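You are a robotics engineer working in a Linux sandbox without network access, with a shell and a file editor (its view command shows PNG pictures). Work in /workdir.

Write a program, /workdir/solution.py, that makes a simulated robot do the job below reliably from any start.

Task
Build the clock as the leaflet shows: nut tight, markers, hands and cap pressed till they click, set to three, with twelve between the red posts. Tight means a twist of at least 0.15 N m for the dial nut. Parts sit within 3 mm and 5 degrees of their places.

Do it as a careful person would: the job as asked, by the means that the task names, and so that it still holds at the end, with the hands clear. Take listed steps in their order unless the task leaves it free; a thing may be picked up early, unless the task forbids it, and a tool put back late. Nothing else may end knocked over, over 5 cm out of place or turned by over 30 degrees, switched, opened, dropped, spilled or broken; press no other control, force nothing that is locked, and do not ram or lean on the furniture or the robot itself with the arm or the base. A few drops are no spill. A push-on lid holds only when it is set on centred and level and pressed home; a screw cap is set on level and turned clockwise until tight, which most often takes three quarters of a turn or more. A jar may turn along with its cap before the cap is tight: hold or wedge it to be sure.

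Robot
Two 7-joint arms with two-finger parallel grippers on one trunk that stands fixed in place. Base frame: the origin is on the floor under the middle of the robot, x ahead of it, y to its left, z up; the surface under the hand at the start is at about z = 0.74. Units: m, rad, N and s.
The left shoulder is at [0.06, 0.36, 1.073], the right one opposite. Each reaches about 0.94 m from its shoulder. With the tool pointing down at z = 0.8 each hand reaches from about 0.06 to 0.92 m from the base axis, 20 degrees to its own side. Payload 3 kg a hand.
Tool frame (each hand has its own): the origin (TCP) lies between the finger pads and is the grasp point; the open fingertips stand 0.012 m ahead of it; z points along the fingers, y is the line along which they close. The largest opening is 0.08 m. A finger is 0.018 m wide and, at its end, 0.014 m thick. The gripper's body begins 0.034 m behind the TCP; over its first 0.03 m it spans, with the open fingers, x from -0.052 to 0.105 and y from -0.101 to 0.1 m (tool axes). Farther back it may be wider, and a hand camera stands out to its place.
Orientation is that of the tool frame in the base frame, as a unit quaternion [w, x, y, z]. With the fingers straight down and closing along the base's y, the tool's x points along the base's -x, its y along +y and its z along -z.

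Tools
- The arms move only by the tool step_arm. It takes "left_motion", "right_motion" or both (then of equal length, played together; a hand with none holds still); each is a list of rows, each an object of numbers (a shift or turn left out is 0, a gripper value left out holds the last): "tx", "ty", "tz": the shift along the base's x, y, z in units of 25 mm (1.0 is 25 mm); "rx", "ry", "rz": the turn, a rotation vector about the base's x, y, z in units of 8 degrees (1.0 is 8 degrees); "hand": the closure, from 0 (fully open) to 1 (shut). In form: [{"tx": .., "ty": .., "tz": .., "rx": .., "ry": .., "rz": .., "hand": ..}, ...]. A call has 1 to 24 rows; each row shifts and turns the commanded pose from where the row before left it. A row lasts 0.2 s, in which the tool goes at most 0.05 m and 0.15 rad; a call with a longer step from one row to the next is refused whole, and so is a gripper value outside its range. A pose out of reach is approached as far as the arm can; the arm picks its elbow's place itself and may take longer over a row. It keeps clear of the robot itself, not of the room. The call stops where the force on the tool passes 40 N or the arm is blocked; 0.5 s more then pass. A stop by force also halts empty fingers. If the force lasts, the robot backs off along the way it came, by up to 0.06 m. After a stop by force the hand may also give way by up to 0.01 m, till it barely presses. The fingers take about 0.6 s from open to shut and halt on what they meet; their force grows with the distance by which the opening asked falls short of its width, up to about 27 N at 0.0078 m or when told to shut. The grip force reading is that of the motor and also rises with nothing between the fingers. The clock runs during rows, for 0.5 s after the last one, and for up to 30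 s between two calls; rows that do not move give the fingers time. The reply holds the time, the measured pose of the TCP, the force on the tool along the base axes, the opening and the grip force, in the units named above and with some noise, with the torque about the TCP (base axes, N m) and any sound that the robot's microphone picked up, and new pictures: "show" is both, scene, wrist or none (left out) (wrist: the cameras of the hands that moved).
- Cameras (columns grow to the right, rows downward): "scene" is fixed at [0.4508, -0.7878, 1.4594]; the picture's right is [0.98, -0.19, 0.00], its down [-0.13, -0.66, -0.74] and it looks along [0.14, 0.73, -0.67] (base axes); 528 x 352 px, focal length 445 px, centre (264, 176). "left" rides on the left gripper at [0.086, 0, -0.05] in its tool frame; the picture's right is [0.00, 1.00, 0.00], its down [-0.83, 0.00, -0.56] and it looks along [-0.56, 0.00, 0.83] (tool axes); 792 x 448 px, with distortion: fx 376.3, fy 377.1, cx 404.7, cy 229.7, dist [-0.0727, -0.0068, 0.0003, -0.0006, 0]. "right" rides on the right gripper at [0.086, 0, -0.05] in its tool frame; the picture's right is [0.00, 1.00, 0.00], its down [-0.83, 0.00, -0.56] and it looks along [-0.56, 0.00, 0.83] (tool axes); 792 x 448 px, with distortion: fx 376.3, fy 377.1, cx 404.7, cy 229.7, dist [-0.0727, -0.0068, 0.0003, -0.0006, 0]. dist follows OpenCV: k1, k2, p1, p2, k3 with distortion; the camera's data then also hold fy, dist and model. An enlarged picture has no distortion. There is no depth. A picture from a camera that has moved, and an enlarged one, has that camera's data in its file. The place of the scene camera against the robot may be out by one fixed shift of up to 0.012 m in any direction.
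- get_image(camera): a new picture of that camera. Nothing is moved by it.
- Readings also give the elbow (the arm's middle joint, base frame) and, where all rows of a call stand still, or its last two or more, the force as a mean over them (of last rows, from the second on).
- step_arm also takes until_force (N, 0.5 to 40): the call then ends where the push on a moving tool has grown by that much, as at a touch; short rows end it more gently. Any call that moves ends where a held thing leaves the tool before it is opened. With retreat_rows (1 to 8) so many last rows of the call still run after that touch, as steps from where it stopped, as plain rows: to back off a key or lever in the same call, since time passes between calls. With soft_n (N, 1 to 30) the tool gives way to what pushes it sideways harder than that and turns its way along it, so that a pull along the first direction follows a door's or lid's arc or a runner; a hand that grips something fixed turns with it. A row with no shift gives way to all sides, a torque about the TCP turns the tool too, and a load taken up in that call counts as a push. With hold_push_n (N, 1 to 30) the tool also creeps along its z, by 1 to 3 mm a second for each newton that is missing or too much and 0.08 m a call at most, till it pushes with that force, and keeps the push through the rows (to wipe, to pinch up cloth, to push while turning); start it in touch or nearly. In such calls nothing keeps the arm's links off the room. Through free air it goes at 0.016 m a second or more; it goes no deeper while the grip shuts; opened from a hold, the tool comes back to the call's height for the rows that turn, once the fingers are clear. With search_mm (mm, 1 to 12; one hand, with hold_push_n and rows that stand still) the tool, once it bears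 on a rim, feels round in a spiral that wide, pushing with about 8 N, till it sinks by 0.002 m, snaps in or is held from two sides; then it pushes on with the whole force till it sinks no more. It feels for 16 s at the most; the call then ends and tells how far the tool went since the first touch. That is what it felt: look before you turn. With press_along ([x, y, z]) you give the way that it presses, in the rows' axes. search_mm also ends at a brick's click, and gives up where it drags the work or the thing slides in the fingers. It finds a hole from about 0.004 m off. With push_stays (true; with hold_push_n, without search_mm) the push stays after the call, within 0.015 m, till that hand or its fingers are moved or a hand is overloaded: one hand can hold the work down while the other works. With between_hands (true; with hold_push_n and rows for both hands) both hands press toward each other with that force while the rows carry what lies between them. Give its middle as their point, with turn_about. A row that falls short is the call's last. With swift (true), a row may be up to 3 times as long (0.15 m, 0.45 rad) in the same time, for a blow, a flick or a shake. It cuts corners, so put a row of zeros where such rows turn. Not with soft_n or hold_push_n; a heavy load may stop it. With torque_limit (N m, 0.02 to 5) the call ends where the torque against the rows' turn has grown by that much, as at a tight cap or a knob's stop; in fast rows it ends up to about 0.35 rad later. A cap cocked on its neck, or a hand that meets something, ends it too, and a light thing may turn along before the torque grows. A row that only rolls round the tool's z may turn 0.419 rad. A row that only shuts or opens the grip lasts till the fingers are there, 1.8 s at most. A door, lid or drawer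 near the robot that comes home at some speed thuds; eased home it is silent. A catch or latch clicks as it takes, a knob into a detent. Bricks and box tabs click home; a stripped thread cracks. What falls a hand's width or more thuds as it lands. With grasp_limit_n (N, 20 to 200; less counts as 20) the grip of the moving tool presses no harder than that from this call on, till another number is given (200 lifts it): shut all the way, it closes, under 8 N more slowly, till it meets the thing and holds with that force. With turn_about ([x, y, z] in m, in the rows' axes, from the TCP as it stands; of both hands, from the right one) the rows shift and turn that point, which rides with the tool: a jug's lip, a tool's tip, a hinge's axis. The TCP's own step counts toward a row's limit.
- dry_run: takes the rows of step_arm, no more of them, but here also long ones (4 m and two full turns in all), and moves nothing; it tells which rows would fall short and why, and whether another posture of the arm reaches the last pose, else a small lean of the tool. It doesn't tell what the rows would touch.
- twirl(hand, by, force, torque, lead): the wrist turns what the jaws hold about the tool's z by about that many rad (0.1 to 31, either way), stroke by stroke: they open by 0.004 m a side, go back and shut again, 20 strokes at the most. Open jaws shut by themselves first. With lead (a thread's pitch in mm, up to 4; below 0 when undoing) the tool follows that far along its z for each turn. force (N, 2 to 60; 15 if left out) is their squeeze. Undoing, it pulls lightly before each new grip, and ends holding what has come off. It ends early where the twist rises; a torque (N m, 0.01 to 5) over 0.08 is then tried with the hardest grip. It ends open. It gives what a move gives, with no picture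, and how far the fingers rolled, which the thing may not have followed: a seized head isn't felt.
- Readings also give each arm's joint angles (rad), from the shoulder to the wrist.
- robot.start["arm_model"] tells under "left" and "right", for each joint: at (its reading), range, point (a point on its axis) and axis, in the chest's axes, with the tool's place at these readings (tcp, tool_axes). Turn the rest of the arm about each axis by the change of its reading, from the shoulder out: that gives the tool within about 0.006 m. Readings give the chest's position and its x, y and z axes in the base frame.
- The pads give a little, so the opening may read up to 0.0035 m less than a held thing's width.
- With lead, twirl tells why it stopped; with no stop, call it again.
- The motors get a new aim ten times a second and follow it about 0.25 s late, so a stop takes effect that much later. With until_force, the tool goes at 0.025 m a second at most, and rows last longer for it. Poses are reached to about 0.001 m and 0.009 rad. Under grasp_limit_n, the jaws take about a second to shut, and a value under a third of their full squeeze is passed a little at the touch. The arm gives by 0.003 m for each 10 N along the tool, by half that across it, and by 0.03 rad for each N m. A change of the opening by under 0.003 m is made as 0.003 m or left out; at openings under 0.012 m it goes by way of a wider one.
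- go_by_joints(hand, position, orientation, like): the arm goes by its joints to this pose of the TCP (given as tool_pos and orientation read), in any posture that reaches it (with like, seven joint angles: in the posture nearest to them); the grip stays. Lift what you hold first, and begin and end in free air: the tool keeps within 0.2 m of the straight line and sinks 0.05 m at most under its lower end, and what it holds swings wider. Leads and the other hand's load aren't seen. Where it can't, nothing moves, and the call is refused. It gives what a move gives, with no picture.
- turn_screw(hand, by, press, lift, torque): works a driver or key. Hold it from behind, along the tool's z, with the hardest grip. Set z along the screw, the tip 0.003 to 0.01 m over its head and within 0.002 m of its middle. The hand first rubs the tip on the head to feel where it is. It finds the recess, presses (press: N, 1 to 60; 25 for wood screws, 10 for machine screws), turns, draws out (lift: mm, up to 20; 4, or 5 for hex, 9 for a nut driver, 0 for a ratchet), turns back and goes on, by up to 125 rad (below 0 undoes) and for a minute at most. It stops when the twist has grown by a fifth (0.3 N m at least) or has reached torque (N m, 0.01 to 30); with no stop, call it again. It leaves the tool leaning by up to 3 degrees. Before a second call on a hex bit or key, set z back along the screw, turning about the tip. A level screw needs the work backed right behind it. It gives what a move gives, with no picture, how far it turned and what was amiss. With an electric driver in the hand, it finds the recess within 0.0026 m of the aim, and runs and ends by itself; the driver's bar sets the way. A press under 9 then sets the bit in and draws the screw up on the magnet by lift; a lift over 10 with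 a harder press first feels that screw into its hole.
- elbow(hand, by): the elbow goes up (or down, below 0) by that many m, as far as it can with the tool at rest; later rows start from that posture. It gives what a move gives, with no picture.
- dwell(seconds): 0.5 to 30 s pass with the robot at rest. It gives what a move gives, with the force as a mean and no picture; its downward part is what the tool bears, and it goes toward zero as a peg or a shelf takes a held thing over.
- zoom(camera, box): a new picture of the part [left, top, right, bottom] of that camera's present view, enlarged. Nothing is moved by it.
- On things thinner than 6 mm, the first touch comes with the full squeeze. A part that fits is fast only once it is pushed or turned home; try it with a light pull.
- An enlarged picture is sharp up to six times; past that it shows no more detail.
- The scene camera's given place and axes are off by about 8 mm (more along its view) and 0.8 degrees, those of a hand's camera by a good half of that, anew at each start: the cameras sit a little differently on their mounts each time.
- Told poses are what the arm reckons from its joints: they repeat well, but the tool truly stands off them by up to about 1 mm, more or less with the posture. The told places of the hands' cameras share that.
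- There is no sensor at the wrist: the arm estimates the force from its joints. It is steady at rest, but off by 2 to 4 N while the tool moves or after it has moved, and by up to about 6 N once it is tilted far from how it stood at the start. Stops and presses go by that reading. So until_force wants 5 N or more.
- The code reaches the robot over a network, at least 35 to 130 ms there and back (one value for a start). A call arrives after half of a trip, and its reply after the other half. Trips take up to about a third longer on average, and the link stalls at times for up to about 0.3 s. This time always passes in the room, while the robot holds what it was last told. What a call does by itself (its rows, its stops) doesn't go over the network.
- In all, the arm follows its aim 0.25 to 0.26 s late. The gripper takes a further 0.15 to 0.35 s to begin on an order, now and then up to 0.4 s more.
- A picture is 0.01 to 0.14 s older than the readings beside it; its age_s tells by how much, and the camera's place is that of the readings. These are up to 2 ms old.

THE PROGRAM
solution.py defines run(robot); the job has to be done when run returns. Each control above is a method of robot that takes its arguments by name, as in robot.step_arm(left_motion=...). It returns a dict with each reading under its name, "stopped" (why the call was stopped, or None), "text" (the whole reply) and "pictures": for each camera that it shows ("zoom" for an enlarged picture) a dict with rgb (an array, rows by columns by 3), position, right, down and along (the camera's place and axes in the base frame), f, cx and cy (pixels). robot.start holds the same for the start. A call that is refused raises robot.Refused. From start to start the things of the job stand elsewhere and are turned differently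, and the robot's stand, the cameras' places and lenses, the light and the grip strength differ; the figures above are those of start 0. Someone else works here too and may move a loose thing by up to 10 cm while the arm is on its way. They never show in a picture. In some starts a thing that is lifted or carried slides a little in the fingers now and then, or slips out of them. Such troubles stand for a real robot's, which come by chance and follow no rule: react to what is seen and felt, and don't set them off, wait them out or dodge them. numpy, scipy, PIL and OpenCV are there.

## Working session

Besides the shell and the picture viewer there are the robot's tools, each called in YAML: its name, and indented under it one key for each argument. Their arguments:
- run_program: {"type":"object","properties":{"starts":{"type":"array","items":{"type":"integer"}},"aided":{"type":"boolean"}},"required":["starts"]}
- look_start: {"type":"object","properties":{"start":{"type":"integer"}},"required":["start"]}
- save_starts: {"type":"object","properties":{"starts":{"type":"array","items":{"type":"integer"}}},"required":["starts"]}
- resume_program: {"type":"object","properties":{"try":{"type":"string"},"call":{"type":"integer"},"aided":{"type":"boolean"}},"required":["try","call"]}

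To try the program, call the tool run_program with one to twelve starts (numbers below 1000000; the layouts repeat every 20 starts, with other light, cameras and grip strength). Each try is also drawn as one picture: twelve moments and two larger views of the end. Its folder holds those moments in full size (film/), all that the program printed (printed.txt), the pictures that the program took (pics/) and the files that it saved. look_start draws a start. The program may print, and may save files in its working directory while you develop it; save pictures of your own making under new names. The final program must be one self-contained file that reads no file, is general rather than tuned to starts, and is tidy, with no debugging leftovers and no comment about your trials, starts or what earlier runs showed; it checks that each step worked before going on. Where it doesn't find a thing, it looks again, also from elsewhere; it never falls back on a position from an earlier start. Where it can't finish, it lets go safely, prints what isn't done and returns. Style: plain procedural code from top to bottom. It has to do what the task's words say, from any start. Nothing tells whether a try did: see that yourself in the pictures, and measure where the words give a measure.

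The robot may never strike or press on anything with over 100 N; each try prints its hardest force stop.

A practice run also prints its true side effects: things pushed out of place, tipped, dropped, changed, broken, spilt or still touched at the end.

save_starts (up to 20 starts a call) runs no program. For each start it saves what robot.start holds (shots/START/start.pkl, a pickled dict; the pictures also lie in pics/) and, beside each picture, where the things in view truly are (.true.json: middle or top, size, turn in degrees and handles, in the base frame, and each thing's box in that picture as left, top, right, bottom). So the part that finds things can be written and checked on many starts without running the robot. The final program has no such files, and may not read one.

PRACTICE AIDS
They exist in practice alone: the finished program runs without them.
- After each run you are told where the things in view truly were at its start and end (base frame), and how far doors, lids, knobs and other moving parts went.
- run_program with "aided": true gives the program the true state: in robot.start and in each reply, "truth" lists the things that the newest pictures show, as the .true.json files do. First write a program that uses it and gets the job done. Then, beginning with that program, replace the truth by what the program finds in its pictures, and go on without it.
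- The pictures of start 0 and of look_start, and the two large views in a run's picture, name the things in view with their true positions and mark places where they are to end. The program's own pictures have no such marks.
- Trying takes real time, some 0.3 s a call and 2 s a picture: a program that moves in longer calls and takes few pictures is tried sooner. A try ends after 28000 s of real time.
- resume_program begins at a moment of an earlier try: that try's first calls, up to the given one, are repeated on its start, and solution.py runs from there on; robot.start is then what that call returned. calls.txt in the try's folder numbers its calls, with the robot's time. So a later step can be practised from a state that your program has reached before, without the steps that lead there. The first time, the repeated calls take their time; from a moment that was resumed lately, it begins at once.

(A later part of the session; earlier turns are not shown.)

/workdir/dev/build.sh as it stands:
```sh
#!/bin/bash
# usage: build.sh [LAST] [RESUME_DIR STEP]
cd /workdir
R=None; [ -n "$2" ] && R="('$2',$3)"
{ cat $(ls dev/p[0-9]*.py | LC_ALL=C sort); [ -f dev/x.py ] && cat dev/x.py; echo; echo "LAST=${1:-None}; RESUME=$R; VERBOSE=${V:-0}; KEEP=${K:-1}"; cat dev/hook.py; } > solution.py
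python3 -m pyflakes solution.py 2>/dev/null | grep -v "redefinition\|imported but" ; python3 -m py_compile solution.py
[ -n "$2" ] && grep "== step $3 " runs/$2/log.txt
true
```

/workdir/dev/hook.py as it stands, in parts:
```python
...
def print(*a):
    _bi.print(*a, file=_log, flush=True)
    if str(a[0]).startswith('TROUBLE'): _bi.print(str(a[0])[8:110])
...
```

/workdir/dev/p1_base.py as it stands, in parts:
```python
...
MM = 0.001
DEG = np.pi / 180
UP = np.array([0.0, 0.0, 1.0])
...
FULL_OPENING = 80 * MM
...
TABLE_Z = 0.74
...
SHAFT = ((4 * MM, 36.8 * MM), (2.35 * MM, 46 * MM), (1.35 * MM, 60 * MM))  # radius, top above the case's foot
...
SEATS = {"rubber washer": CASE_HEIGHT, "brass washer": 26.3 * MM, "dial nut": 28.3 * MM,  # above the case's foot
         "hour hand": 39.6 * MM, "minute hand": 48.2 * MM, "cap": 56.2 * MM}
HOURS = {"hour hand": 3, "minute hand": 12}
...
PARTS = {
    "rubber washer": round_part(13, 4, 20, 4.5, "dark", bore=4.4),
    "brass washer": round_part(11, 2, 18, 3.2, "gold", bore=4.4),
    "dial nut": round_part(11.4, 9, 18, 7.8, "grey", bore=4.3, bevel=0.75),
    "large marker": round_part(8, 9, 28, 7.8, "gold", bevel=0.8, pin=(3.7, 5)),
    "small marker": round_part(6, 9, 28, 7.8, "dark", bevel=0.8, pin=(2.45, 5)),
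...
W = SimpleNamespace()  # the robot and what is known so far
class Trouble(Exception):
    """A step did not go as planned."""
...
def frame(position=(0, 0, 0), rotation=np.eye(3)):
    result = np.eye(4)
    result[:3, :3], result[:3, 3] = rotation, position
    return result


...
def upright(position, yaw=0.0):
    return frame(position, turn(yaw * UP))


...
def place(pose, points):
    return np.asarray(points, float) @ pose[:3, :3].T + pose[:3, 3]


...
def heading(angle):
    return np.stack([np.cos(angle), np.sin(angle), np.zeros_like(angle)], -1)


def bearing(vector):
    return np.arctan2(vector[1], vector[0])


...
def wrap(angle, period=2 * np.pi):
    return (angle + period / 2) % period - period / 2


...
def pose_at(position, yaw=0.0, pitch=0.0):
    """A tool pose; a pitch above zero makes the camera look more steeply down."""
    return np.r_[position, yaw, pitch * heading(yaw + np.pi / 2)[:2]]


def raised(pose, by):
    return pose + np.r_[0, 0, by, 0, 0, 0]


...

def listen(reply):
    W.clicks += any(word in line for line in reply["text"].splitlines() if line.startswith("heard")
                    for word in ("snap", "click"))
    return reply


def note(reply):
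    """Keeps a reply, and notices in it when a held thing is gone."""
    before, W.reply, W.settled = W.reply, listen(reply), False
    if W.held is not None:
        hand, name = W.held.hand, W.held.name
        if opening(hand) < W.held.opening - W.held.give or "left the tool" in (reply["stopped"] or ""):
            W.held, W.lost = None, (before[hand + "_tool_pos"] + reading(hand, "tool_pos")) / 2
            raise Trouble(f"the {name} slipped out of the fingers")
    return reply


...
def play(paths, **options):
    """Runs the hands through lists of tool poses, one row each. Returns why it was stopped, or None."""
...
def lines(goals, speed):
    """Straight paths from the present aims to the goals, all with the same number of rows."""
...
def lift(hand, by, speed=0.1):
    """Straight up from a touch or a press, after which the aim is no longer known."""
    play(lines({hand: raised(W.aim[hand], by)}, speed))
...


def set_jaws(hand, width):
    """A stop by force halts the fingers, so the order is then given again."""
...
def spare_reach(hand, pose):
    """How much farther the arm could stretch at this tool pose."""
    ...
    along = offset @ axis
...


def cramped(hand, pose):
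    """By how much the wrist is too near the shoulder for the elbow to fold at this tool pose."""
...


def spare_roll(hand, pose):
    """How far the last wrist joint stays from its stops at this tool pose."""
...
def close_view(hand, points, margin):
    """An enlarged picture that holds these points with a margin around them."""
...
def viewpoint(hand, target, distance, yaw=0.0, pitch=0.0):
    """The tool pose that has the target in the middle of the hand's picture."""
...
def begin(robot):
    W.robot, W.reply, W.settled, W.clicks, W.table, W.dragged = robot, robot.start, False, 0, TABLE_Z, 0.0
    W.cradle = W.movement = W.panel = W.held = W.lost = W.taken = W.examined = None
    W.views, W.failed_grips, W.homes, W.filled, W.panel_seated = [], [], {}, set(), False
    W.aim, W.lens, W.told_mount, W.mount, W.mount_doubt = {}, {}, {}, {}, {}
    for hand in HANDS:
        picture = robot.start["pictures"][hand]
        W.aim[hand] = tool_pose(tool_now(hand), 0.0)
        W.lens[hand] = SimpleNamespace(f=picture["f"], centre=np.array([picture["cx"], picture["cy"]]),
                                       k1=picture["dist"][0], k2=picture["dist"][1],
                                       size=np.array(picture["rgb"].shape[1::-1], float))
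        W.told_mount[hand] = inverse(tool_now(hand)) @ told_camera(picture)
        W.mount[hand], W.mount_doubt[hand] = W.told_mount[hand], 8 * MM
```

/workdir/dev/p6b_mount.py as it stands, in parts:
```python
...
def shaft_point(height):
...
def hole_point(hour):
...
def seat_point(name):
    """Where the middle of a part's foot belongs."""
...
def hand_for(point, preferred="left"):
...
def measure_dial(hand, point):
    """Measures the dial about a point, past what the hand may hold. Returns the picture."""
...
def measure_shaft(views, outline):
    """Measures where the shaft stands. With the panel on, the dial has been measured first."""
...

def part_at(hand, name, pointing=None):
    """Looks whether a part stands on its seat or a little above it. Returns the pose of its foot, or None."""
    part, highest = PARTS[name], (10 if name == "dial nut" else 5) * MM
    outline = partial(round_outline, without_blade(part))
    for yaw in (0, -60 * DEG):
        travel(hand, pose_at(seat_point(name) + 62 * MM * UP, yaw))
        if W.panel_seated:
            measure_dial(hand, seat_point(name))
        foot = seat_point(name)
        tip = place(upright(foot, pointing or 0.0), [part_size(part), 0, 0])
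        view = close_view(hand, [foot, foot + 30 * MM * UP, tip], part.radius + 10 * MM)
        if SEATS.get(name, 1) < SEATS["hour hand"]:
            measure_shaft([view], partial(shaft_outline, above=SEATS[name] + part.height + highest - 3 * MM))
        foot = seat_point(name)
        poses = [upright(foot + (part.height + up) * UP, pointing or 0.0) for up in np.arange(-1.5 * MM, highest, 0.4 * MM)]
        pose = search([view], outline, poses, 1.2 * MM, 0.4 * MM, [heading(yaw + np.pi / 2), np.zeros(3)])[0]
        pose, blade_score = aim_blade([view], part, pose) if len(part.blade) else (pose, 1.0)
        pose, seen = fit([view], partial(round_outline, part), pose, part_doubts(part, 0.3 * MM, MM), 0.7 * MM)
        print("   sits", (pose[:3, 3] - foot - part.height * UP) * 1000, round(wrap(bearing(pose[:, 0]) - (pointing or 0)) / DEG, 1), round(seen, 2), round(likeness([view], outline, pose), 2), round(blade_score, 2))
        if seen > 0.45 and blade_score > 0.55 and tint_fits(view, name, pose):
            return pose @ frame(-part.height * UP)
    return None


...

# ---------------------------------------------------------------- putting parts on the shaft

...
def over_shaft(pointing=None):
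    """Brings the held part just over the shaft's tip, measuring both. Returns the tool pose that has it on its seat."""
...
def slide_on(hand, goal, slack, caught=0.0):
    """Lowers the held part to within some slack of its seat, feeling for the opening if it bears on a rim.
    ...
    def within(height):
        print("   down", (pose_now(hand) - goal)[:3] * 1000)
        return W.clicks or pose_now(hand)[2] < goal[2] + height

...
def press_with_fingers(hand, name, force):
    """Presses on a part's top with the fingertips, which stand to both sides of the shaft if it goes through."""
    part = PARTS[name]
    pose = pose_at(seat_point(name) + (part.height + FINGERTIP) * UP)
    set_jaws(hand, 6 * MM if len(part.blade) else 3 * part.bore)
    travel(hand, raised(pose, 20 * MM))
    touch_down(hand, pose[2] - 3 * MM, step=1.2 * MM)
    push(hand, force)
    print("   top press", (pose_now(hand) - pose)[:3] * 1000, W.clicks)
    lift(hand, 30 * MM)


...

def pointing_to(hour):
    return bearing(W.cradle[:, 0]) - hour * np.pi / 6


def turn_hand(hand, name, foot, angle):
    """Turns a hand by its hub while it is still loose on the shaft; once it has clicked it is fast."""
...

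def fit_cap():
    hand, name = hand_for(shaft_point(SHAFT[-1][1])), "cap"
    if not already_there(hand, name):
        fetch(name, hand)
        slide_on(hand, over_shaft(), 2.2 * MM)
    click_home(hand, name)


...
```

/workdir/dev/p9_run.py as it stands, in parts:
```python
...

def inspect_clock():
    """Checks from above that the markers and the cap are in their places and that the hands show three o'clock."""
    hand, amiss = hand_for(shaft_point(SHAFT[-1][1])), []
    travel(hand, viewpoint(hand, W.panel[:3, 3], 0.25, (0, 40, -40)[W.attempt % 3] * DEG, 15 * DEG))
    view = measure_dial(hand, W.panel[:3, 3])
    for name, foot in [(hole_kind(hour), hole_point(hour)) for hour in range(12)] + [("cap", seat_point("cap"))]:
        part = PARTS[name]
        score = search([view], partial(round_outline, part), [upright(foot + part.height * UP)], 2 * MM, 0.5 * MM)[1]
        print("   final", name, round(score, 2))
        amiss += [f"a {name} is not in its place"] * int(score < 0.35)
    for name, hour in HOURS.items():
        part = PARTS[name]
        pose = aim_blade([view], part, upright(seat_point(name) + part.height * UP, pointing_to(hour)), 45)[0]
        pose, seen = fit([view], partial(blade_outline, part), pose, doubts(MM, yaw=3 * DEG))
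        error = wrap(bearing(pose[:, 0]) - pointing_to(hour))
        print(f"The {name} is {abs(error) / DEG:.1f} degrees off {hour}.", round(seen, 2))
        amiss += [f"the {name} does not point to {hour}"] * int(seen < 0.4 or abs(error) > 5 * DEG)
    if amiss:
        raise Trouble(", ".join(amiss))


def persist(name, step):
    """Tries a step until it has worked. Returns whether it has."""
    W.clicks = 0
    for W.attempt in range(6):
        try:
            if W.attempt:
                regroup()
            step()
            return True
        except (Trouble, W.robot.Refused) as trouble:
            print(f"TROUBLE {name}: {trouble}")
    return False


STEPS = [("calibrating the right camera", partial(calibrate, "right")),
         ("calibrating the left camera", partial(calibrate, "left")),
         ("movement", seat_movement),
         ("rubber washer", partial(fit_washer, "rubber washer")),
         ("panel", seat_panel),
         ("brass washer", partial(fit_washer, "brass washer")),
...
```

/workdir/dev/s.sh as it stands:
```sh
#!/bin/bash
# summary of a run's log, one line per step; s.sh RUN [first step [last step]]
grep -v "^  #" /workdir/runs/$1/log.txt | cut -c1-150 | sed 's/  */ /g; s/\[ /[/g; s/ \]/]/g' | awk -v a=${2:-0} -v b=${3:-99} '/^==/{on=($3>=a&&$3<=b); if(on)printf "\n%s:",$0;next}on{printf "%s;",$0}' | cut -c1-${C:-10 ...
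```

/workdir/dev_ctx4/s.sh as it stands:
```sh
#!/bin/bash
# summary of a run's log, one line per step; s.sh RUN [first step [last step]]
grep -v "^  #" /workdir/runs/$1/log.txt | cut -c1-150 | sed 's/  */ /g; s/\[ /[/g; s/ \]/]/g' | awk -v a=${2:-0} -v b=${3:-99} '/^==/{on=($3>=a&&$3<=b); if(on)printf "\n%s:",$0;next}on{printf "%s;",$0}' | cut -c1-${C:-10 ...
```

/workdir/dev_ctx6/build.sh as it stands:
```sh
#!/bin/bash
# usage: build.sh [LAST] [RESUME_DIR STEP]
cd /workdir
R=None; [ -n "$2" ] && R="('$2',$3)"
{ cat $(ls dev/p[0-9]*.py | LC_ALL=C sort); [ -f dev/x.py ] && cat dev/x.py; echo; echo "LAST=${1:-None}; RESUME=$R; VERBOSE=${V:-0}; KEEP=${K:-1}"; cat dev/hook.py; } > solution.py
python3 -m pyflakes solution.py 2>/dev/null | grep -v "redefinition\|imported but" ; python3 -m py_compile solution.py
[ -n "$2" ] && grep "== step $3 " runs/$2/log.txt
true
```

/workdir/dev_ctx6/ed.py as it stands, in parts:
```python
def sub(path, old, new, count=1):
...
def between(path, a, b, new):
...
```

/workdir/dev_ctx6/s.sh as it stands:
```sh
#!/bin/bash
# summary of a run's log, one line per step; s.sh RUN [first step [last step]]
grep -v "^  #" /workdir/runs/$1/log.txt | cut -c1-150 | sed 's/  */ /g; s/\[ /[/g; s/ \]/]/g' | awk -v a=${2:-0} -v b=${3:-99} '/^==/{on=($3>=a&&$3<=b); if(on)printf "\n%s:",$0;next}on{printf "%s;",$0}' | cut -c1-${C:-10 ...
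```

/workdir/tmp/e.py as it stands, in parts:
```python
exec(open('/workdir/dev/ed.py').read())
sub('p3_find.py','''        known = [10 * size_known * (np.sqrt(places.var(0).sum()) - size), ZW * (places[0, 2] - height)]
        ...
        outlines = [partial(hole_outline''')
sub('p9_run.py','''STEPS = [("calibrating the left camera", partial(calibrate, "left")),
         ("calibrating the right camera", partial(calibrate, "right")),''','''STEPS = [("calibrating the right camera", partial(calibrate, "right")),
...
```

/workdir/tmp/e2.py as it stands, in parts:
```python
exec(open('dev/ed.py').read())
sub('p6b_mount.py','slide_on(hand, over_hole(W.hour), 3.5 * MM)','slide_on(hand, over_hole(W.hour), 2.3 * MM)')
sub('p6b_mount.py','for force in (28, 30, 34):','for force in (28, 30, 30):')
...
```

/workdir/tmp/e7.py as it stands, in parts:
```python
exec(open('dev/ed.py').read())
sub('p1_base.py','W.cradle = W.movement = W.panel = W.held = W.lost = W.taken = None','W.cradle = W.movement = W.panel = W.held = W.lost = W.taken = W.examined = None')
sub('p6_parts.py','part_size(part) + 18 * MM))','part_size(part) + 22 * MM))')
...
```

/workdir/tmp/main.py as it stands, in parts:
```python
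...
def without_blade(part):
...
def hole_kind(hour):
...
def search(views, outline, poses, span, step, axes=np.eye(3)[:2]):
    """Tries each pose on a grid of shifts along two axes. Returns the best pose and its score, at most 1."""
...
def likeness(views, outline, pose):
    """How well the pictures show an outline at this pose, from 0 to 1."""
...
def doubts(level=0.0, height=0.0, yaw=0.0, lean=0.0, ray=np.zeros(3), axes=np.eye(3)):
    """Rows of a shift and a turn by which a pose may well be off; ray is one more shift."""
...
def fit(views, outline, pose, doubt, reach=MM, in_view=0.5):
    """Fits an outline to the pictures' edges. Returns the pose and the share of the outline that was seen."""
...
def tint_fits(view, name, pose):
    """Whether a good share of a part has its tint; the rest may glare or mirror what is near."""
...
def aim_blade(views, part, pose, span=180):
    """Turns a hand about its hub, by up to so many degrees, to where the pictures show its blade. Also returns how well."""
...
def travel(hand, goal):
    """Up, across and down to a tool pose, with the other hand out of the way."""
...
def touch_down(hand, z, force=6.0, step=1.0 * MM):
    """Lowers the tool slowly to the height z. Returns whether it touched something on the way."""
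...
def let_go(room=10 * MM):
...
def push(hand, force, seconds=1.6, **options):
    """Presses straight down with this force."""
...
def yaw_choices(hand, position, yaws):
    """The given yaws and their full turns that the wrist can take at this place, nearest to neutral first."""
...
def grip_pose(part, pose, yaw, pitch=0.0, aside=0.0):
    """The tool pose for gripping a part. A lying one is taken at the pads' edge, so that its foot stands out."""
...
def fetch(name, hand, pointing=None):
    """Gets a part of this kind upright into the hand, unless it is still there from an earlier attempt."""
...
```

```bash
cd /workdir && for f in runs/0*/log.txt; do awk -v f=$f '/^== step/{s=$4" "$5} /heard: .*(snap|click|pop)/{k=($0~/search_mm/)?"search":($0~/hold_push_n.: 20/)?"p20":($0~/hold_push_n.: (28|30)/)?"top":($0~/.hand.:/)?"jaw":"other"; match($0,/heard: [a-z, ]*/); print s,k,substr($0,RSTART,RLENGTH)}' $f; done | sort | uniq -c; grep -h -B3 -A3 "search_mm.*snap" runs/0*/log.txt | cut -c1-330 | head -40
```

```text
     10 cap call p20 heard: snap
      5 cap call p20 heard: snap 
      1 cap call p20 heard: snap hardest press of base, trunk or arm so far
      1 cap call p20 heard: snap stops so far
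      1 cap call search heard: snap stopped in row 
      2 cap call top heard: snap 
      3 cap call top heard: snap, snap
      1 hour call p20 heard: snap
     10 hour hand p20 heard: snap
      5 hour hand p20 heard: snap 
      1 hour hand p20 heard: snap stops so far
      7 hour hand top heard: snap
      2 hour hand top heard: snap 
      1 hour hand top heard: snap hardest press of base, trunk or arm so far
      4 large marker jaw heard: pop
      1 large marker jaw heard: pop 
     76 large marker p20 heard: snap
      8 large marker p20 heard: snap 
      4 large marker p20 heard: snap hardest press of base, trunk or arm so far
     17 large marker top heard: snap
      2 large marker top heard: snap 
      1 large marker top heard: snap  stopped in row 
      2 marker 0 p20 heard: snap
      1 marker 1 p20 heard: snap
      1 marker 10 p20 heard: snap
      1 marker 11 p20 heard: snap
      1 marker 2 p20 heard: snap
      1 marker 3 jaw heard: snap
      1 marker 3 p20 heard: snap
      1 marker 4 p20 heard: snap
      1 marker 5 top heard: snap
      1 marker 6 p20 heard: snap
      1 marker 7 p20 heard: snap
      1 marker 8 p20 heard: snap
      1 marker 9 p20 heard: snap
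      1 minute call p20 heard: snap
      3 minute hand jaw heard: pop
      1 minute hand jaw heard: snap 
     13 minute hand p20 heard: snap
      2 minute hand p20 heard: snap 
      1 minute hand p20 heard: snap hardest press of base, trunk or arm so far
      1 minute hand p20 heard: snap stops so far
      4 minute hand top heard: snap
      3 minute hand top heard: snap 
      1 small marker jaw heard: pop
      1 small marker jaw heard: pop 
      1 small marker jaw heard: snap 
    147 small marker p20 heard: snap
     36 small marker p20 heard: snap 
      8 small marker p20 heard: snap hardest press of base, trunk or arm so far
      5 small marker p20 heard: snap stops so far
      3 small marker search heard: snap stopped in row 
      4 small marker top heard: snap
      3 small marker top heard: snap 
      1 small marker top heard: snap stops so far
  #749 t1122 step_arm 3  l [636.2 -61.9 850.7] F[-1.  0. -0.] w11.1 
  #750 t1124 step_arm 6 {'until_force': 6.0} l [636.8 -62.7 848.6] F[-0.  1.  2.] w11.1 stopped in row 5 (left hand): the force on the tool changed by as much as was asked; the commanded pose now lies on the row's line, as far along as the tool got
   down [ 0.96 -0.71  4.69]
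  #751 t1128 step_arm 8 {'hold_push_n': 8, 'search_mm': 2.5} l [635.6 -62.5 843.5] F[-3.  1. -0.] w11.1 the left tool went since the first touch: [0.0, 0.0003, -0.0012] heard: snap stopped in row 8 (left hand): it sank and bears again, or is held from two sides; the commanded pose is now the measured one
   searched [-0.24 -0.51 -0.41]
  #752 t1130 step_arm 8 {'hold_push_n': 20} l [636.7 -62.6 841.9] F[-12.   7.  19.] w11.1 
   pushed 1
--
  #534 t786 step_arm 2  l [568.8 -82.  821.2] F[-2.  1. -0.] w10.5 
  #535 t788 step_arm 7 {'until_force': 6.0} l [569.  -82.1 818.8] F[-2.  2. -1.] w10.5 stopped in row 6 (left hand): the force on the tool changed by as much as was asked; the commanded pose now lies on the row's line, as far along as the tool got
   down [ 0.15 -0.51  4.08]
  #536 t790 step_arm 8 {'hold_push_n': 8, 'search_mm': 2.5} l [569.7 -81.6 813.4] F[-1.  2. -1.] w10.5 the left tool went since the first touch: [0.0006, 0.0005, -0.0054] heard: snap stopped in row 8 (left hand): it sank and bears again, or is held from two sides; the commanded pose is now the measured one
   down [ 0.85 -0.01 -1.32]
   down [ 0.85 -0.01 -1.32]
  #537 t793 step_arm 8 {'hold_push_n': 20} l [569.8 -81.8 813.3] F[-9.  9. 20.] w10.5 
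--
  #910 t1231 step_arm 2  l [ 546.  -180.6  821.9] F[-1.  0.  2.] w10.5 
  #911 t1233 step_arm 7 {'until_force': 6.0} l [ 546.4 -180.8  819.1] F[-0.  0.  2.] w10.5 stopped in row 6 (left hand): the force on the tool changed by as much as was asked; the commanded pose now lies on the row's line, as far along as the tool got
   down [ 0.07 -0.7   3.82]
  #912 t1236 step_arm 8 {'hold_push_n': 8, 'search_mm': 2.5} l [ 547.6 -179.7  813.5] F[-1. -0.  2.] w10.5 the left tool went since the first touch: [0.0007, 0.0011, -0.0054] heard: snap stopped in row 8 (left hand): it sank and bears again, or is held from two sides; the commanded pose is now the measured one
   down [ 1.27  0.4  -1.78]
   down [ 1.27  0.4  -1.78]
  #913 t1238 step_arm 8 {'hold_push_n': 20} l [ 547.7 -180.6  813.6] F[-6.  4. 20.] w10.5 
--
  #499 t776 step_arm 2  l [ 565.6 -116.7  822.2] F[-0. -0.  0.] w10.3 
  #500 t778 step_arm 7 {'until_force': 6.0} l [ 566.1 -117.   819.1] F[-1. -1. -0.] w10.3 stopped in row 6 (left hand): the force on the tool changed by as much as was asked; the commanded pose now lies on the row's line, as far along as the tool got
   down [-0.05  0.17  4.06]
  #501 t780 step_arm 8 {'hold_push_n': 8, 'press_along': [0, 0, -1], 'search_mm': 2.5} l [ 566.4 -117.1  813.6] F[-0. -1.  2.] w10.3 the left tool went since the first touch: [0.0001, 0.0004, -0.005] heard: snap stopped in row 8 (left hand): it sank and bears again, or is held from two sides; the commanded pose is now the measur
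   down [ 0.25  0.07 -1.44]
   down [ 0.25  0.07 -1.44]
  #502 t782 step_arm 8 {'hold_push_n': 20, 'press_along': [0, 0, -1]} l [ 566.7 -117.4  813.3] F[-7.  6. 20.] w10.3 
```

```bash
cd /workdir && C=1500 dev/s.sh 040_start61 22 22; ls runs/040_start61/v*.jpg | tail -14; cat dev/m2.py; cat dev/ed.py; df -h . | tail -1
```

```text
== step 22 last look at the clock call 784 real 771 elbow y 0.28: dial [-0.48 0.14 -0.36] 0.94; final large marker 0.87; final small marker 0.95; final small marker 0.92; final large marker 0.93; final small marker 0.94; final small marker 0.92; final large marker 0.92; final small marker 0.94; final small marker 0.0; final large marker 0.0; final small marker 0.96; final small marker 0.94; final cap 0.8;The hour hand is 1.3 degrees off 3. 0.71;The minute hand is 1.2 degrees off 12. 0.67;TROUBLE last look at the clock: a small marker is not in its place, a large marker is not in its place; cradle [480.24 -17.01 739.43] 100.4 0.93; dial [-0.31 0.32 -0.59] 0.93; final large marker 0.84; final small marker 0.96; final small marker 0.93; final large marker 0.92; final small marker 0.98; final small marker 0.85; final large marker 0.9; final small marker 0.94; final small marker 0.96; final large marker 0.4; final small marker 0.0; final small marker 0.18; final cap 0.84;The hour hand is 0.0 degrees off 3. 0.96;The minute hand is 1.2 degrees off 12. 0.75;TROUBLE last look at the clock: a small marker is not in its place, a small marker is not in its place; cradle [480.27 -16.71 739.37] 100.5 0.92; dial [-0.24 -0.47 -0.64] 0.97; final large marker 0.85; final small marker 0.96; final small marker 0.87; final large marker 0.88; final small marker 0.95; final small marker 0.95; final large marker 0.91; final small marker 0.0; final small marker 0.0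; final large marker 0.91; final sma

runs/040_start61/v0769.jpg
runs/040_start61/v0777.jpg
runs/040_start61/v0778.jpg
runs/040_start61/v0788.jpg
runs/040_start61/v0792.jpg
runs/040_start61/v0795.jpg
runs/040_start61/v0799.jpg
runs/040_start61/v0802.jpg
runs/040_start61/v0806.jpg
runs/040_start61/v0809.jpg
runs/040_start61/v0813.jpg
runs/040_start61/v0816.jpg
runs/040_start61/v0820.jpg
runs/040_start61/v0823.jpg
import sys,cv2,numpy as np,glob
# m2.py cols width RUN:n ...   (n may be 'last' or a-b)
cols=int(sys.argv[1]); w=int(sys.argv[2]); fs=[]
for a in sys.argv[3:]:
    run,ns=a.split(':'); allf=sorted(glob.glob(f'/workdir/runs/{run}/v*.jpg'))
    for n in ns.split(','):
        if n=='last': fs.append((run,allf[-1])); continue
        lo,hi=(n.split('-')+[n])[:2]
        fs+=[(run,f) for f in allf if int(lo)<=int(f[-8:-4])<=int(hi)]
h=int(w*.5657); ims=[cv2.putText(cv2.resize(cv2.imread(f),(w,h),interpolation=cv2.INTER_AREA),r[-7:],(w-110,18),0,.6,(0,255,0),2) for r,f in fs]
while len(ims)%cols: ims.append(0*ims[0])
cv2.imwrite('/workdir/tmp/a.png',np.vstack([np.hstack(ims[i:i+cols]) for i in range(0,len(ims),cols)]))
def sub(path, old, new, count=1):
    path='/workdir/dev/'+path; s=open(path).read()
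    assert old in s, (path, old[:60])
    open(path,'w').write(s.replace(old,new,count))
def between(path, a, b, new):
    path='/workdir/dev/'+path; s=open(path).read(); i=s.index(a); j=s.index(b,i+1) if b else len(s)
    open(path,'w').write(s[:i]+new+s[j:])
/dev/vda        252G   23G   59G  28% /
```

```bash
cd /workdir && python3 dev/m2.py 2 640 040_start61:788,795 040_start58:last 040_start73:last
```

```text
(no output)
```

View /workdir/tmp/a.png

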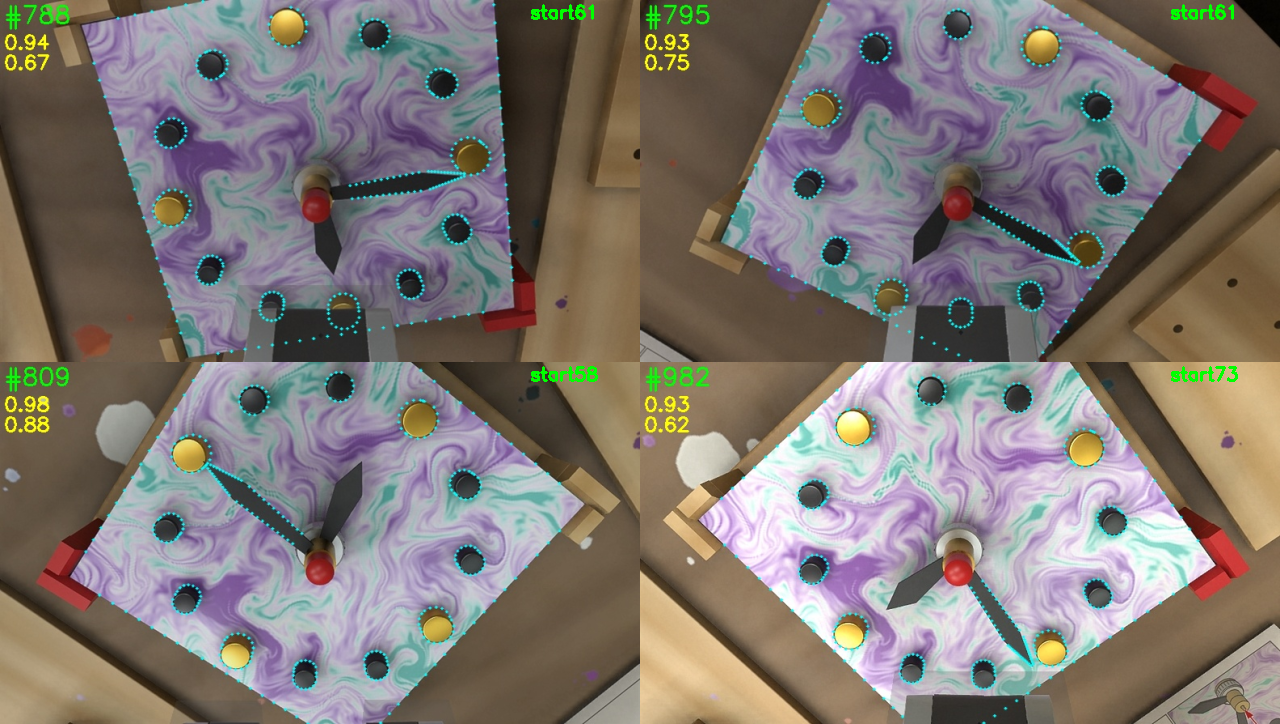

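```bash
cd /workdir && cp -r dev dev_ctx7 && cat > tmp/e1.py <<'EOF'
exec(open('/workdir/dev/ed.py').read())
between('p1_base.py','def listen(reply):','def note(reply):','''def listen(reply):
    """Follows by ear whether the part in work has clicked home, or has popped out again."""
    for line in reply["text"].splitlines():
        for word in line.replace(",", " ").split() if line.startswith("heard") else ():
            W.clicked = {"snap": True, "click": True, "pop": False}.get(word, W.clicked)
    return reply


''')
sub('p1_base.py','W.settled, W.clicks, W.table, W.dragged = robot, robot.start, False, 0, TABLE_Z','W.settled, W.clicked, W.table, W.dragged = robot, robot.start, False, False, TABLE_Z')
between('p6b_mount.py','def part_at(','# ---------------------------------------------------------------- putting parts','''def part_at(hand, name):
    """Looks whether a part stands on its seat or a little above it. Returns the pose of its foot, or None."""
    part, highest = without_blade(PARTS[name]), (10 if name == "dial nut" else 5) * MM
    outline = partial(round_outline, part)
    for yaw in (0, -60 * DEG):
        travel(hand, pose_at(seat_point(name) + 62 * MM * UP, yaw))
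        if W.panel_seated:
            measure_dial(hand, seat_point(name))
        view = close_view(hand, [seat_point(name), seat_point(name) + 30 * MM * UP], part.radius + 10 * MM)
        if SEATS.get(name, 1) < SEATS["hour hand"]:
            measure_shaft([view], partial(shaft_outline, above=SEATS[name] + part.height + highest - 3 * MM))
        foot = seat_point(name)
        poses = [upright(foot + (part.height + up) * UP) for up in np.arange(-1.5 * MM, highest, 0.4 * MM)]
        pose = search([view], outline, poses, 1.2 * MM, 0.4 * MM, [heading(yaw + np.pi / 2), np.zeros(3)])[0]
        pose, seen = fit([view], outline, pose, doubts(0.3 * MM, MM), 0.7 * MM)
        print("   sits", (pose[:3, 3] - foot - part.height * UP) * 1000, round(seen, 2), round(likeness([view], outline, pose), 2))
        if seen > 0.45 and tint_fits(view, name, pose):
            return pose @ frame(-part.height * UP)
    return None


def already_there(hand, name):
    """Whether an earlier attempt has left the part in its place."""
    there = W.attempt > 0 and W.held is None and part_at(hand, name) is not None
    W.lost, W.clicked = (None, W.clicked) if there else (W.lost, False)
    return there


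def view_dial(hand, yaws):
    """Measures the dial from high up, at the handiest of these yaws. Returns the picture."""
    poses = [viewpoint(hand, W.panel[:3, 3], 0.25, yaw, 15 * DEG) for yaw in yaw_choices(hand, W.panel[:3, 3], yaws)]
    travel(hand, max(poses, key=lambda pose: min(spare_reach(hand, pose), 10 * MM) - cramped(hand, pose)))
    set_jaws(hand, FULL_OPENING)
    return measure_dial(hand, W.panel[:3, 3])


def pointing_to(hour):
    return bearing(W.cradle[:, 0]) - hour * np.pi / 6


def blade_error(view, name):
    """The angle by which one of the clock's hands has to turn to point to its hour."""
    part, pointing = PARTS[name], pointing_to(HOURS[name])
    pose = aim_blade([view], part, upright(seat_point(name) + part.height * UP, pointing), 60)[0]
    pose, seen = fit([view], partial(blade_outline, part), pose, doubts(0.4 * MM, MM, 3 * DEG))
    print("   blade", round(wrap(bearing(pose[:, 0]) - pointing) / DEG, 1), round(seen, 2), round(likeness([view], partial(blade_outline, part), pose), 2))
    if seen < 0.4:
        raise Trouble(f"the {name} is not to be seen on the shaft")
    return wrap(pointing - bearing(pose[:, 0]))


''')
sub('p6b_mount.py','return W.clicks or pose_now','return W.clicked or pose_now')
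sub('p6b_mount.py','* 1000, W.clicks)','* 1000, W.clicked)')
between('p6b_mount.py','def pointing_to(hour):\n    return bearing(W.cradle[:, 0]) - hour * np.pi / 6\n\n\ndef turn_hand','def fit_cap():','''def turn_hand(hand, name, angle):
    """Turns a hand by its hub. One that has clicked is fast, so it is pulled loose first."""
    part, seat = PARTS[name], seat_point(name)
    yaws = yaw_choices(hand, seat, pointing_to(HOURS[name]) - angle + np.array([0, np.pi]))
    yaw = next((yaw for yaw in yaws if spare_roll(hand, pose_at(seat, yaw + angle)) > 3 * DEG), yaws[0])
    goal = grip_pose(part, upright(seat + (part.height + MM) * UP), yaw)
    set_jaws(hand, 2 * part.radius + 8 * MM)
    travel(hand, raised(goal, 30 * MM))
    touch_down(hand, goal[2], step=3 * MM)
    set_jaws(hand, 0)
    for _ in range(3):
        if W.clicked:
            lift(hand, MM, 0.005)
    if not W.clicked:
        play(lines({hand: W.aim[hand] + np.r_[0, 0, 0, angle, 0, 0]}, 0.03), torque_limit=0.25)
    touch_down(hand, goal[2] - MM)
    set_jaws(hand, 2 * part.radius + 8 * MM)
    lift(hand, 30 * MM)


def fit_hand(name, preferred):
    """A hand may turn in the jaws, so it is left loose on the shaft, and is pressed home only when it is seen to point right.
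    The look is along its blade, which droops while it is loose."""
    hand = hand_for(shaft_point(SHAFT[-1][1]), preferred)
    if not already_there(hand, name):
        fetch(name, hand, pointing_to(HOURS[name]))
        slide_on(hand, over_shaft(pointing_to(HOURS[name])), 3 * MM)
        let_go()
    for _ in range(7):
        error = blade_error(view_dial(hand, pointing_to(HOURS[name]) + np.array([0, np.pi])), name)
        if abs(error) > (3.8 if W.clicked else 1.5 + W.attempt / 2) * DEG:
            turn_hand(hand, name, error)
        elif W.clicked:
            return
        else:
            press_with_fingers(hand, name, 30)
    raise Trouble(f"the {name} does not click home at {HOURS[name]}")


def click_home(hand, name):
    """Presses the held part home, and then with the fingertips if it has not clicked."""
    if W.held is not None:
        push(hand, 20)
        print("   pushed", W.clicked)
        let_go()
    for force in (28, 30, 30):
        if W.clicked:
            return
        if part_at(hand, name) is None:
            W.lost = seat_point(name)
            raise Trouble(f"the {name} is not in its place")
        press_with_fingers(hand, name, force)
    if not W.clicked:
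        raise Trouble(f"the {name} does not click")


''')
between('p9_run.py','def inspect_clock():','def persist(','''def inspect_clock():
    """Checks from above that the markers and the cap are in their places and that the hands show three o'clock."""
    view = view_dial(hand_for(shaft_point(SHAFT[-1][1])), [(0, 40, -40)[W.attempt % 3] * DEG])
    for name, foot in [(hole_kind(hour), hole_point(hour)) for hour in range(12)] + [("cap", seat_point("cap"))]:
        part = PARTS[name]
        score = search([view], partial(round_outline, part), [upright(foot + part.height * UP)], 2 * MM, 0.5 * MM)[1]
        print("   final", name[:3], round(score, 2))
        if score < 0.35:
            raise Trouble(f"a {name} is not in its place")
    for name, hour in HOURS.items():
        error = abs(blade_error(view, name))
        print(f"The {name} is {error / DEG:.1f} degrees off {hour}.")
        if error > 5 * DEG:
            raise Trouble(f"the {name} does not point to {hour}")


''')
sub('p9_run.py','W.clicks = 0','W.clicked = False')
EOF
python3 tmp/e1.py; grep -n "clicks" dev/p*.py; grep -n "already_there\|part_at" dev/p5*.py dev/p7*.py
cat > dev/x.py <<'EOF'

def _fix():
    W.clicked = True
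    fit_hand("hour hand", "right")
_old_at = already_there
def already_there(hand, name):
    W.attempt = 1
    r = _old_at(hand, name); W.attempt = 0
    return r
STEPS[20] = ("redo hour", _fix)
EOF
V=1 K=0 dev/build.sh 21 040_start58 20
```

```text
== step 20 minute hand call 704 real 653 elbow y 0.41
```

resume_program:
  try: "040_start58"
  call: 704

```text
start 58: the program ran to its end; ended at 2002 s after 774 calls; force stops 1, the hardest at 40 N; side effects: none; picture: runs/041_start58/film.png
truly, at the start (base frame, m): clock cradle middle [0.572, -0.077, 0.772], turned 103.0 degrees; clock movement middle [0.439, -0.326, 0.779], turned -21.0 degrees; rubber washer middle [0.622, 0.247, 0.758], turned -91.0 degrees; poured panel middle [0.632, -0.341, 0.792], turned -81.0 degrees; brass washer middle [0.621, 0.193, 0.757], turned -91.0 degrees; dial nut middle [0.62, 0.138, 0.753], turned -91.0 degrees; large marker middle [0.467, 0.25, 0.761], turned -91.0 degrees; small marker middle [0.511, 0.249, 0.761], turned -91.0 degrees; small marker middle [0.51, 0.203, 0.761], turned -91.0 degrees; large marker middle [0.466, 0.204, 0.761], turned -91.0 degrees; small marker middle [0.509, 0.157, 0.761], turned -91.0 degrees; small marker middle [0.508, 0.111, 0.761], turned -91.0 degrees; large marker middle [0.465, 0.158, 0.761], turned -91.0 degrees; small marker middle [0.555, 0.248, 0.761], turned -91.0 degrees; small marker middle [0.554, 0.202, 0.761], turned -91.0 degrees; large marker middle [0.464, 0.112, 0.761], turned -91.0 degrees
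truly, at the end (base frame, m): clock cradle middle [0.572, -0.077, 0.772], turned 103.0 degrees; clock movement middle [0.562, -0.08, 0.804], turned 103.0 degrees; rubber washer middle [0.572, -0.078, 0.792], turned -118.0 degrees; poured panel middle [0.571, -0.077, 0.797], turned -76.0 degrees; brass washer middle [0.572, -0.078, 0.801], turned -91.0 degrees; dial nut middle [0.572, -0.078, 0.807], turned -82.0 degrees; large marker middle [0.642, -0.06, 0.802], turned -91.0 degrees; small marker middle [0.521, -0.024, 0.802], turned -90.0 degrees; small marker middle [0.518, -0.128, 0.802], turned -91.0 degrees; large marker middle [0.588, -0.148, 0.802], turned -91.0 degrees; small marker middle [0.624, -0.027, 0.802], turned -91.0 degrees; small marker middle [0.592, -0.007, 0.802], turned -56.0 degrees; large marker middle [0.554, -0.006, 0.802], turned -91.0 degrees; small marker middle [0.622, -0.13, 0.802], turned -91.0 degrees; small marker middle [0.551, -0.147, 0.802], turned -91.0 degrees; large marker middle [0.5, -0.094, 0.802], turned -76.0 degrees
redo hour: the hour hand does not click home at 3
redo hour: the hour hand does not click home at 3
redo hour: the hour hand does not click home at 3
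redo hour: the hour hand does not click home at 3
redo hour: the hour hand does not click home at 3
redo hour: the hour hand does not click home at 3
GAVE UP redo hour
```

```bash
cd /workdir && head -42 runs/041_start58/log.txt | cut -c1-260; grep -c "pop" runs/041_start58/log.txt; grep "blade" runs/041_start58/log.txt | awk '{printf "%s ", $2}'; grep -n "passed\|40 N" runs/041_start58/log.txt | cut -c1-300 | head -3
```

```text
== step 20 redo hour call 704 real 0 elbow y 0.00
  #705 t989 step_arm 1  r [572.3 -77.3 879.2] F[ 2. -0. -0.] w22.6 
  #706 t990 step_arm 1  r [572.5 -77.2 880.9] F[ 2. -0.  0.] w22.6 
  #707 t993 go_by_joints 0 [ 0.51  0.38 -0.01  2.09  0.01  0.68  0.5 ] r [572.8 -76.7 879.9] F[ 1.  0. -1.] w22.6 
  #708 t993 step_arm 1  r [572.8 -76.8 875.4] F[ 1. -1.  2.] w22.6 
  #709 t994 dwell 0 {'seconds': 0.5} r [572.7 -76.8 875.4] F[ 1. -1.  2.] w22.6 
   dial [-0.3   0.09  0.12] 0.96
   sits [ 0.11 -0.52 -0.33] 0.79 0.58
  #712 t996 step_arm 1  r [572.7 -76.9 879.3] F[ 2.  0. -1.] w22.6 
  #713 t997 step_arm 3  r [565.7 -67.5 974.3] F[ 1. -1. -1.] w22.6 
  #714 t999 go_by_joints 0 [0.27 0.2  0.21 2.1  0.29 0.8  1.61] r [566.9 -66.6 974. ] F[ 3. -1. -1.] w22.6 
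  #715 t1001 step_arm 1{'hand': 0.0}  r [566.8 -67.  973.8] F[ 2. -0.  1.] w80.0 
  #716 t1002 dwell 0 {'seconds': 0.5} r [566.8 -67.  973.8] F[ 2. -0.  1.] w80.0 
   dial [ 0.21 -0.1  -0.03] 0.98
   blade 12.5 1.0 0.86
  #718 t1004 step_arm 1{'hand': 0.7250000000000001}  r [566.8 -67.  973.8] F[ 2. -0.  1.] w22.3 
  #719 t1005 step_arm 4  r [572.6 -77.  880.3] F[ 2. -1.  1.] w22.3 
  #720 t1006 step_arm 1  r [572.8 -76.9 857.5] F[ 2. -1.  1.] w22.3 
  #721 t1008 step_arm 10 {'until_force': 6.0} r [572.3 -77.5 827.9] F[ 3. -1.  0.] w22.3 
  #722 t1009 step_arm 1{'hand': 1.0}  r [572.3 -77.4 828. ] F[ 3. -1.  1.] w12.7 
  #723 t1011 step_arm 2  r [573.1 -76.9 828.9] F[ 2. -2.  0.] w12.7 
  #724 t1012 step_arm 2  r [572.9 -77.1 829.8] F[ 2.  0. -1.] w12.7 
  #725 t1013 step_arm 2  r [573.2 -77.2 830.7] F[ 2.  0. -3.] w12.7 
  #726 t1015 step_arm 4 {'until_force': 6.0} r [573.  -77.1 828. ] F[ 1. -0.  1.] w12.7 
  #727 t1016 step_arm 1{'hand': 0.7250000000000001}  r [573.2 -77.2 826.9] F[ 1. -2.  0.] w22.6 
  #728 t1017 step_arm 2  r [572.7 -76.9 856.6] F[ 2. -0. -2.] w22.6 
  #729 t1018 step_arm 1  r [572.3 -76.8 880.1] F[ 2.  0. -1.] w22.6 
  #730 t1019 step_arm 4  r [567.1 -67.5 974.5] F[ 2. -0.  0.] w22.6 
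  #731 t1021 step_arm 1{'hand': 0.0}  r [567.  -67.3 974.4] F[ 2. -0.  0.] w80.0 
  #732 t1022 dwell 0 {'seconds': 0.5} r [567.  -67.3 974.4] F[ 2. -0.  0.] w80.0 
   dial [-0.22  0.05  0.05] 0.99
   blade 12.5 1.0 0.87
  #734 t1024 step_arm 1{'hand': 0.7250000000000001}  r [567.  -67.3 974.4] F[ 2. -0.  0.] w21.7 
  #735 t1025 step_arm 4  r [572.2 -77.1 880.1] F[2. 0. 1.] w21.7 
  #736 t1026 step_arm 1  r [573.  -77.2 857.5] F[ 2. -1.  1.] w21.7 
  #737 t1028 step_arm 10 {'until_force': 6.0} r [572.3 -76.7 827.4] F[ 1. -0.  1.] w21.7 
  #738 t1030 step_arm 1{'hand': 1.0}  r [573.1 -76.9 827.4] F[ 0. -0.  1.] w12.7 
  #739 t1031 step_arm 2  r [573.1 -77.  828.6] F[ 1. -0. -0.] w12.7 
  #740 t1032 step_arm 2  r [572.9 -77.3 829.6] F[ 1.  0. -4.] w12.7 
  #741 t1033 step_arm 2  r [573.1 -77.2 830.7] F[ 1. -1. -4.] w12.7 
  #742 t1035 step_arm 4 {'until_force': 6.0} r [573.2 -76.9 827.6] F[ 2. -1. -0.] w12.7 
  #743 t1036 step_arm 1{'hand': 0.7250000000000001}  r [573.  -77.  826.3] F[2. 0. 1.] w21.7 
0
12.5 12.5 12.5 12.6 12.5 12.6 12.5 12.6 12.5 12.6 12.5 12.6 12.6 12.6 12.6 12.6 12.6 12.6 12.6 12.6 12.6 12.7 12.6 12.6 12.6 12.6 12.6 12.6 12.6 12.6 12.6 12.6 12.6 12.6 12.9 12.6 12.6 12.6 12.7 12.6 12.6 12.7 
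```

```bash
cd /workdir && rm dev/x.py && cat > tmp/e2.py <<'EOF'
exec(open('/workdir/dev/ed.py').read())
between('p6b_mount.py','def turn_hand(','def click_home(','''def turn_hand(hand, name, angle):
    """Turns a hand by its hub while it is still loose on the shaft."""
    part, seat = PARTS[name], seat_point(name)
    yaws = yaw_choices(hand, seat, pointing_to(HOURS[name]) - angle + np.array([0, np.pi]))
    yaw = next((yaw for yaw in yaws if spare_roll(hand, pose_at(seat, yaw + angle)) > 3 * DEG), yaws[0])
    goal = grip_pose(part, upright(seat + (part.height + MM) * UP), yaw)
    set_jaws(hand, 2 * part.radius + 8 * MM)
    travel(hand, raised(goal, 30 * MM))
    touch_down(hand, goal[2], step=3 * MM)
    set_jaws(hand, 0)
    play(lines({hand: W.aim[hand] + np.r_[0, 0, 0, angle, 0, 0]}, 0.03), torque_limit=0.25)
    set_jaws(hand, 2 * part.radius + 8 * MM)
    lift(hand, 30 * MM)


def fit_hand(name, preferred):
    """A hand may turn in the jaws and is fast once it has clicked, so it is pressed home only when it is seen to point right.
    The look goes along its blade, which droops while it is loose."""
    hand, hour = hand_for(shaft_point(SHAFT[-1][1]), preferred), HOURS[name]
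    if not already_there(hand, name):
        fetch(name, hand, pointing_to(hour))
        slide_on(hand, over_shaft(pointing_to(hour)), 3 * MM)
        let_go()
    for _ in range(6):
        if W.clicked:
            return
        error = blade_error(view_dial(hand, pointing_to(hour) + np.array([0, np.pi])), name)
        if abs(error) > (1.5 + W.attempt / 2) * DEG:
            turn_hand(hand, name, error)
        else:
            press_with_fingers(hand, name, 30)
    if not W.clicked:
        raise Trouble(f"the {name} does not click home at {hour}")


''')
EOF
python3 tmp/e2.py; K=1 dev/build.sh; rm -rf runs/041_start58/pics
```

```text
(no output)
```

run_program:
  starts: [67]

```text
start 67: the program ran to its end; ended at 1534 s after 957 calls; force stops 1, the hardest at 40 N; side effects: none; picture: runs/042_start67/film.png
truly, at the start (base frame, m): clock cradle middle [0.57, -0.125, 0.772], turned -85.0 degrees; clock movement middle [0.432, -0.5, 0.77], turned -105.0 degrees; rubber washer middle [0.608, 0.214, 0.758], turned -90.0 degrees; poured panel middle [0.632, -0.362, 0.792], turned -91.0 degrees; brass washer middle [0.608, 0.16, 0.757], turned -90.0 degrees; dial nut middle [0.616, 0.118, 0.753], turned 17.0 degrees; large marker middle [0.453, 0.213, 0.761], turned -90.0 degrees; small marker middle [0.497, 0.213, 0.761], turned -90.0 degrees; small marker middle [0.497, 0.167, 0.761], turned -90.0 degrees; large marker middle [0.453, 0.167, 0.761], turned -90.0 degrees; small marker middle [0.497, 0.121, 0.761], turned -90.0 degrees; small marker middle [0.497, 0.075, 0.761], turned -90.0 degrees; large marker middle [0.453, 0.121, 0.761], turned -90.0 degrees; small marker middle [0.541, 0.213, 0.761], turned -90.0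 degrees; small marker middle [0.541, 0.167, 0.761], turned -90.0 degrees; large marker middle [0.453, 0.075, 0.761], turned -90.0 degrees
truly, at the end (base frame, m): clock cradle middle [0.57, -0.125, 0.772], turned -86.0 degrees; rubber washer middle [0.571, -0.126, 0.792], turned -93.0 degrees; poured panel middle [0.57, -0.125, 0.797], turned -86.0 degrees; brass washer middle [0.57, -0.125, 0.801], turned -87.0 degrees; dial nut middle [0.57, -0.126, 0.807], turned -11.0 degrees; large marker middle [0.643, -0.12, 0.802], turned -90.0 degrees; small marker middle [0.636, -0.157, 0.802], turned -89.0 degrees; small marker middle [0.505, -0.093, 0.802], turned -89.0 degrees; large marker middle [0.576, -0.198, 0.802], turned -90.0 degrees; small marker middle [0.529, -0.065, 0.802], turned -90.0 degrees; small marker middle [0.602, -0.059, 0.802], turned -59.0 degrees; large marker middle [0.498, -0.131, 0.802], turned -90.0 degrees; small marker middle [0.611, -0.185, 0.802], turned -90.0 degrees; small marker middle [0.539, -0.191, 0.802], turned -90.0 degrees; large marker middle [0.565, -0.052, 0.802], turned -90.0 degrees; small marker middle [0.51, -0.166, 0.802], turned -89.0 degrees
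rubber washer: the rubber washer slipped out of the fingers
```

```bash
cd /workdir && C=1500 dev/s.sh 042_start67 19 23; grep -n "pop\|passed\|limit" runs/042_start67/log.txt | grep -v torque_limit | cut -c1-330; grep -h "hardest" runs/042_start67/log.txt | cut -c1-400 | head -3
```

```text
== step 19 hour hand call 783 real 880 elbow y 0.30: part hour hand [465.73 -379.66 755.26] 0.87 True; part hour hand [465.43 -379.51 756.46] 0.87 True; grip [0.2 -0.01 5.48] 12 False; dial [-0.4 -0.97 -0.39] 0.95; held -0.44 [-0.07 0.12 5.4] -0.3 0.83; held -0.53 [-0.11 0.15 5.43] -0.3 0.73; shaft [-0.42 -0.92 -0.11] 0.7 0.54; down [0.24 0.17 5.8]; down [-1.66 0.57 -1.]; down [-1.66 0.57 -1.]; dial [-0.89 0.3 0.24] 0.97; blade -0.7 1.0 0.96; top press [0.28 0.35 -0.17] True;
== step 20 minute hand call 832 real 925 elbow y 0.38: part minute hand [677.92 177.1 753.88] 0.85 True; part minute hand [678.1 176.92 755.25] 0.85 True; grip [-0.03 0.01 4.99] 90 False; dial [0.48 1.02 0.29] 0.92; held -0.53 [-0.35 -0.04 5.01] -0.1 0.8; held -0.87 [-0.55 -0.09 5.03] -0.2 0.86; shaft [0.23 -0.47 -0.19] 0.88 0.66; down [-0.1 -0.17 11.1]; down [-0.9 0.33 -0.6]; down [-0.9 0.33 -0.6]; dial [0.54 1.26 0.16] 0.96; blade -2.6 0.54 0.55; dial [-0.28 0.31 0.03] 0.96; blade 3.5 0.56 0.52; dial [0.01 0.42 0.02] 0.96; blade -0.1 0.54 0.52; top press [0.79 -1.29 -0.17] True;
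== step 21 cap call 908 real 986 elbow y 0.38: part cap [628.46 49.57 754.95] 0.94 True; part cap [628.56 49.45 755.48] 0.95 True; grip [-0.38 -0. 4.43] -60 False; dial [0. -0.57 -0.17] 0.89; held -0.04 [-0.41 0.19 4.44] 0.0 0.65; held -0.33 [-0.58 -0.07 4.43] 0.0 0.52; SLID? [-0.06 -0.17 -0.22] 0 0.48; SLID? [-0.12 -0.35 1.17] 22 0.79; shaft [-0.45 -0.74 -0.63] 0.83 0.78; down [0.56 -0.85 -0.46]; pushed False; dial [1.04 0.43 0.16] 0.98; sits [0.33 -0.38 -0.51] 0.98 0.79; top press [0.2 -0.82 1.73] True;
== step 22 last look at the clock call 946 real 1021 elbow y 0.26: dial [-0.13 0.18 0.01] 0.96; final lar 0.77; final sma 0.94; final sma 0.93; final lar 0.88; final sma 0.93; final sma 0.91; final lar 0.9; final sma 0.93; final sma 0.91; final lar 0.84; final sma 0.93; final sma 0.96; final cap 0.83; blade -0.4 1.0 0.97;The hour hand is 0.4 degrees off 3.; blade 0.7 0.73 0.76;The minute hand is 0.7 degrees off 12.;
== step 23 end call 957:

449:  #538 t1015 step_arm 8 {'hold_push_n': 28, 'press_along': [0, 0, -1]} l [ 498.8 -131.2  821.6] F[-2. -2. -0.] w4.4 heard: snap  stopped in row 4 (left hand): the force on the tool passed its limit at 40 N (the readings are from after the stop); the commanded pose is now the measured one
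```

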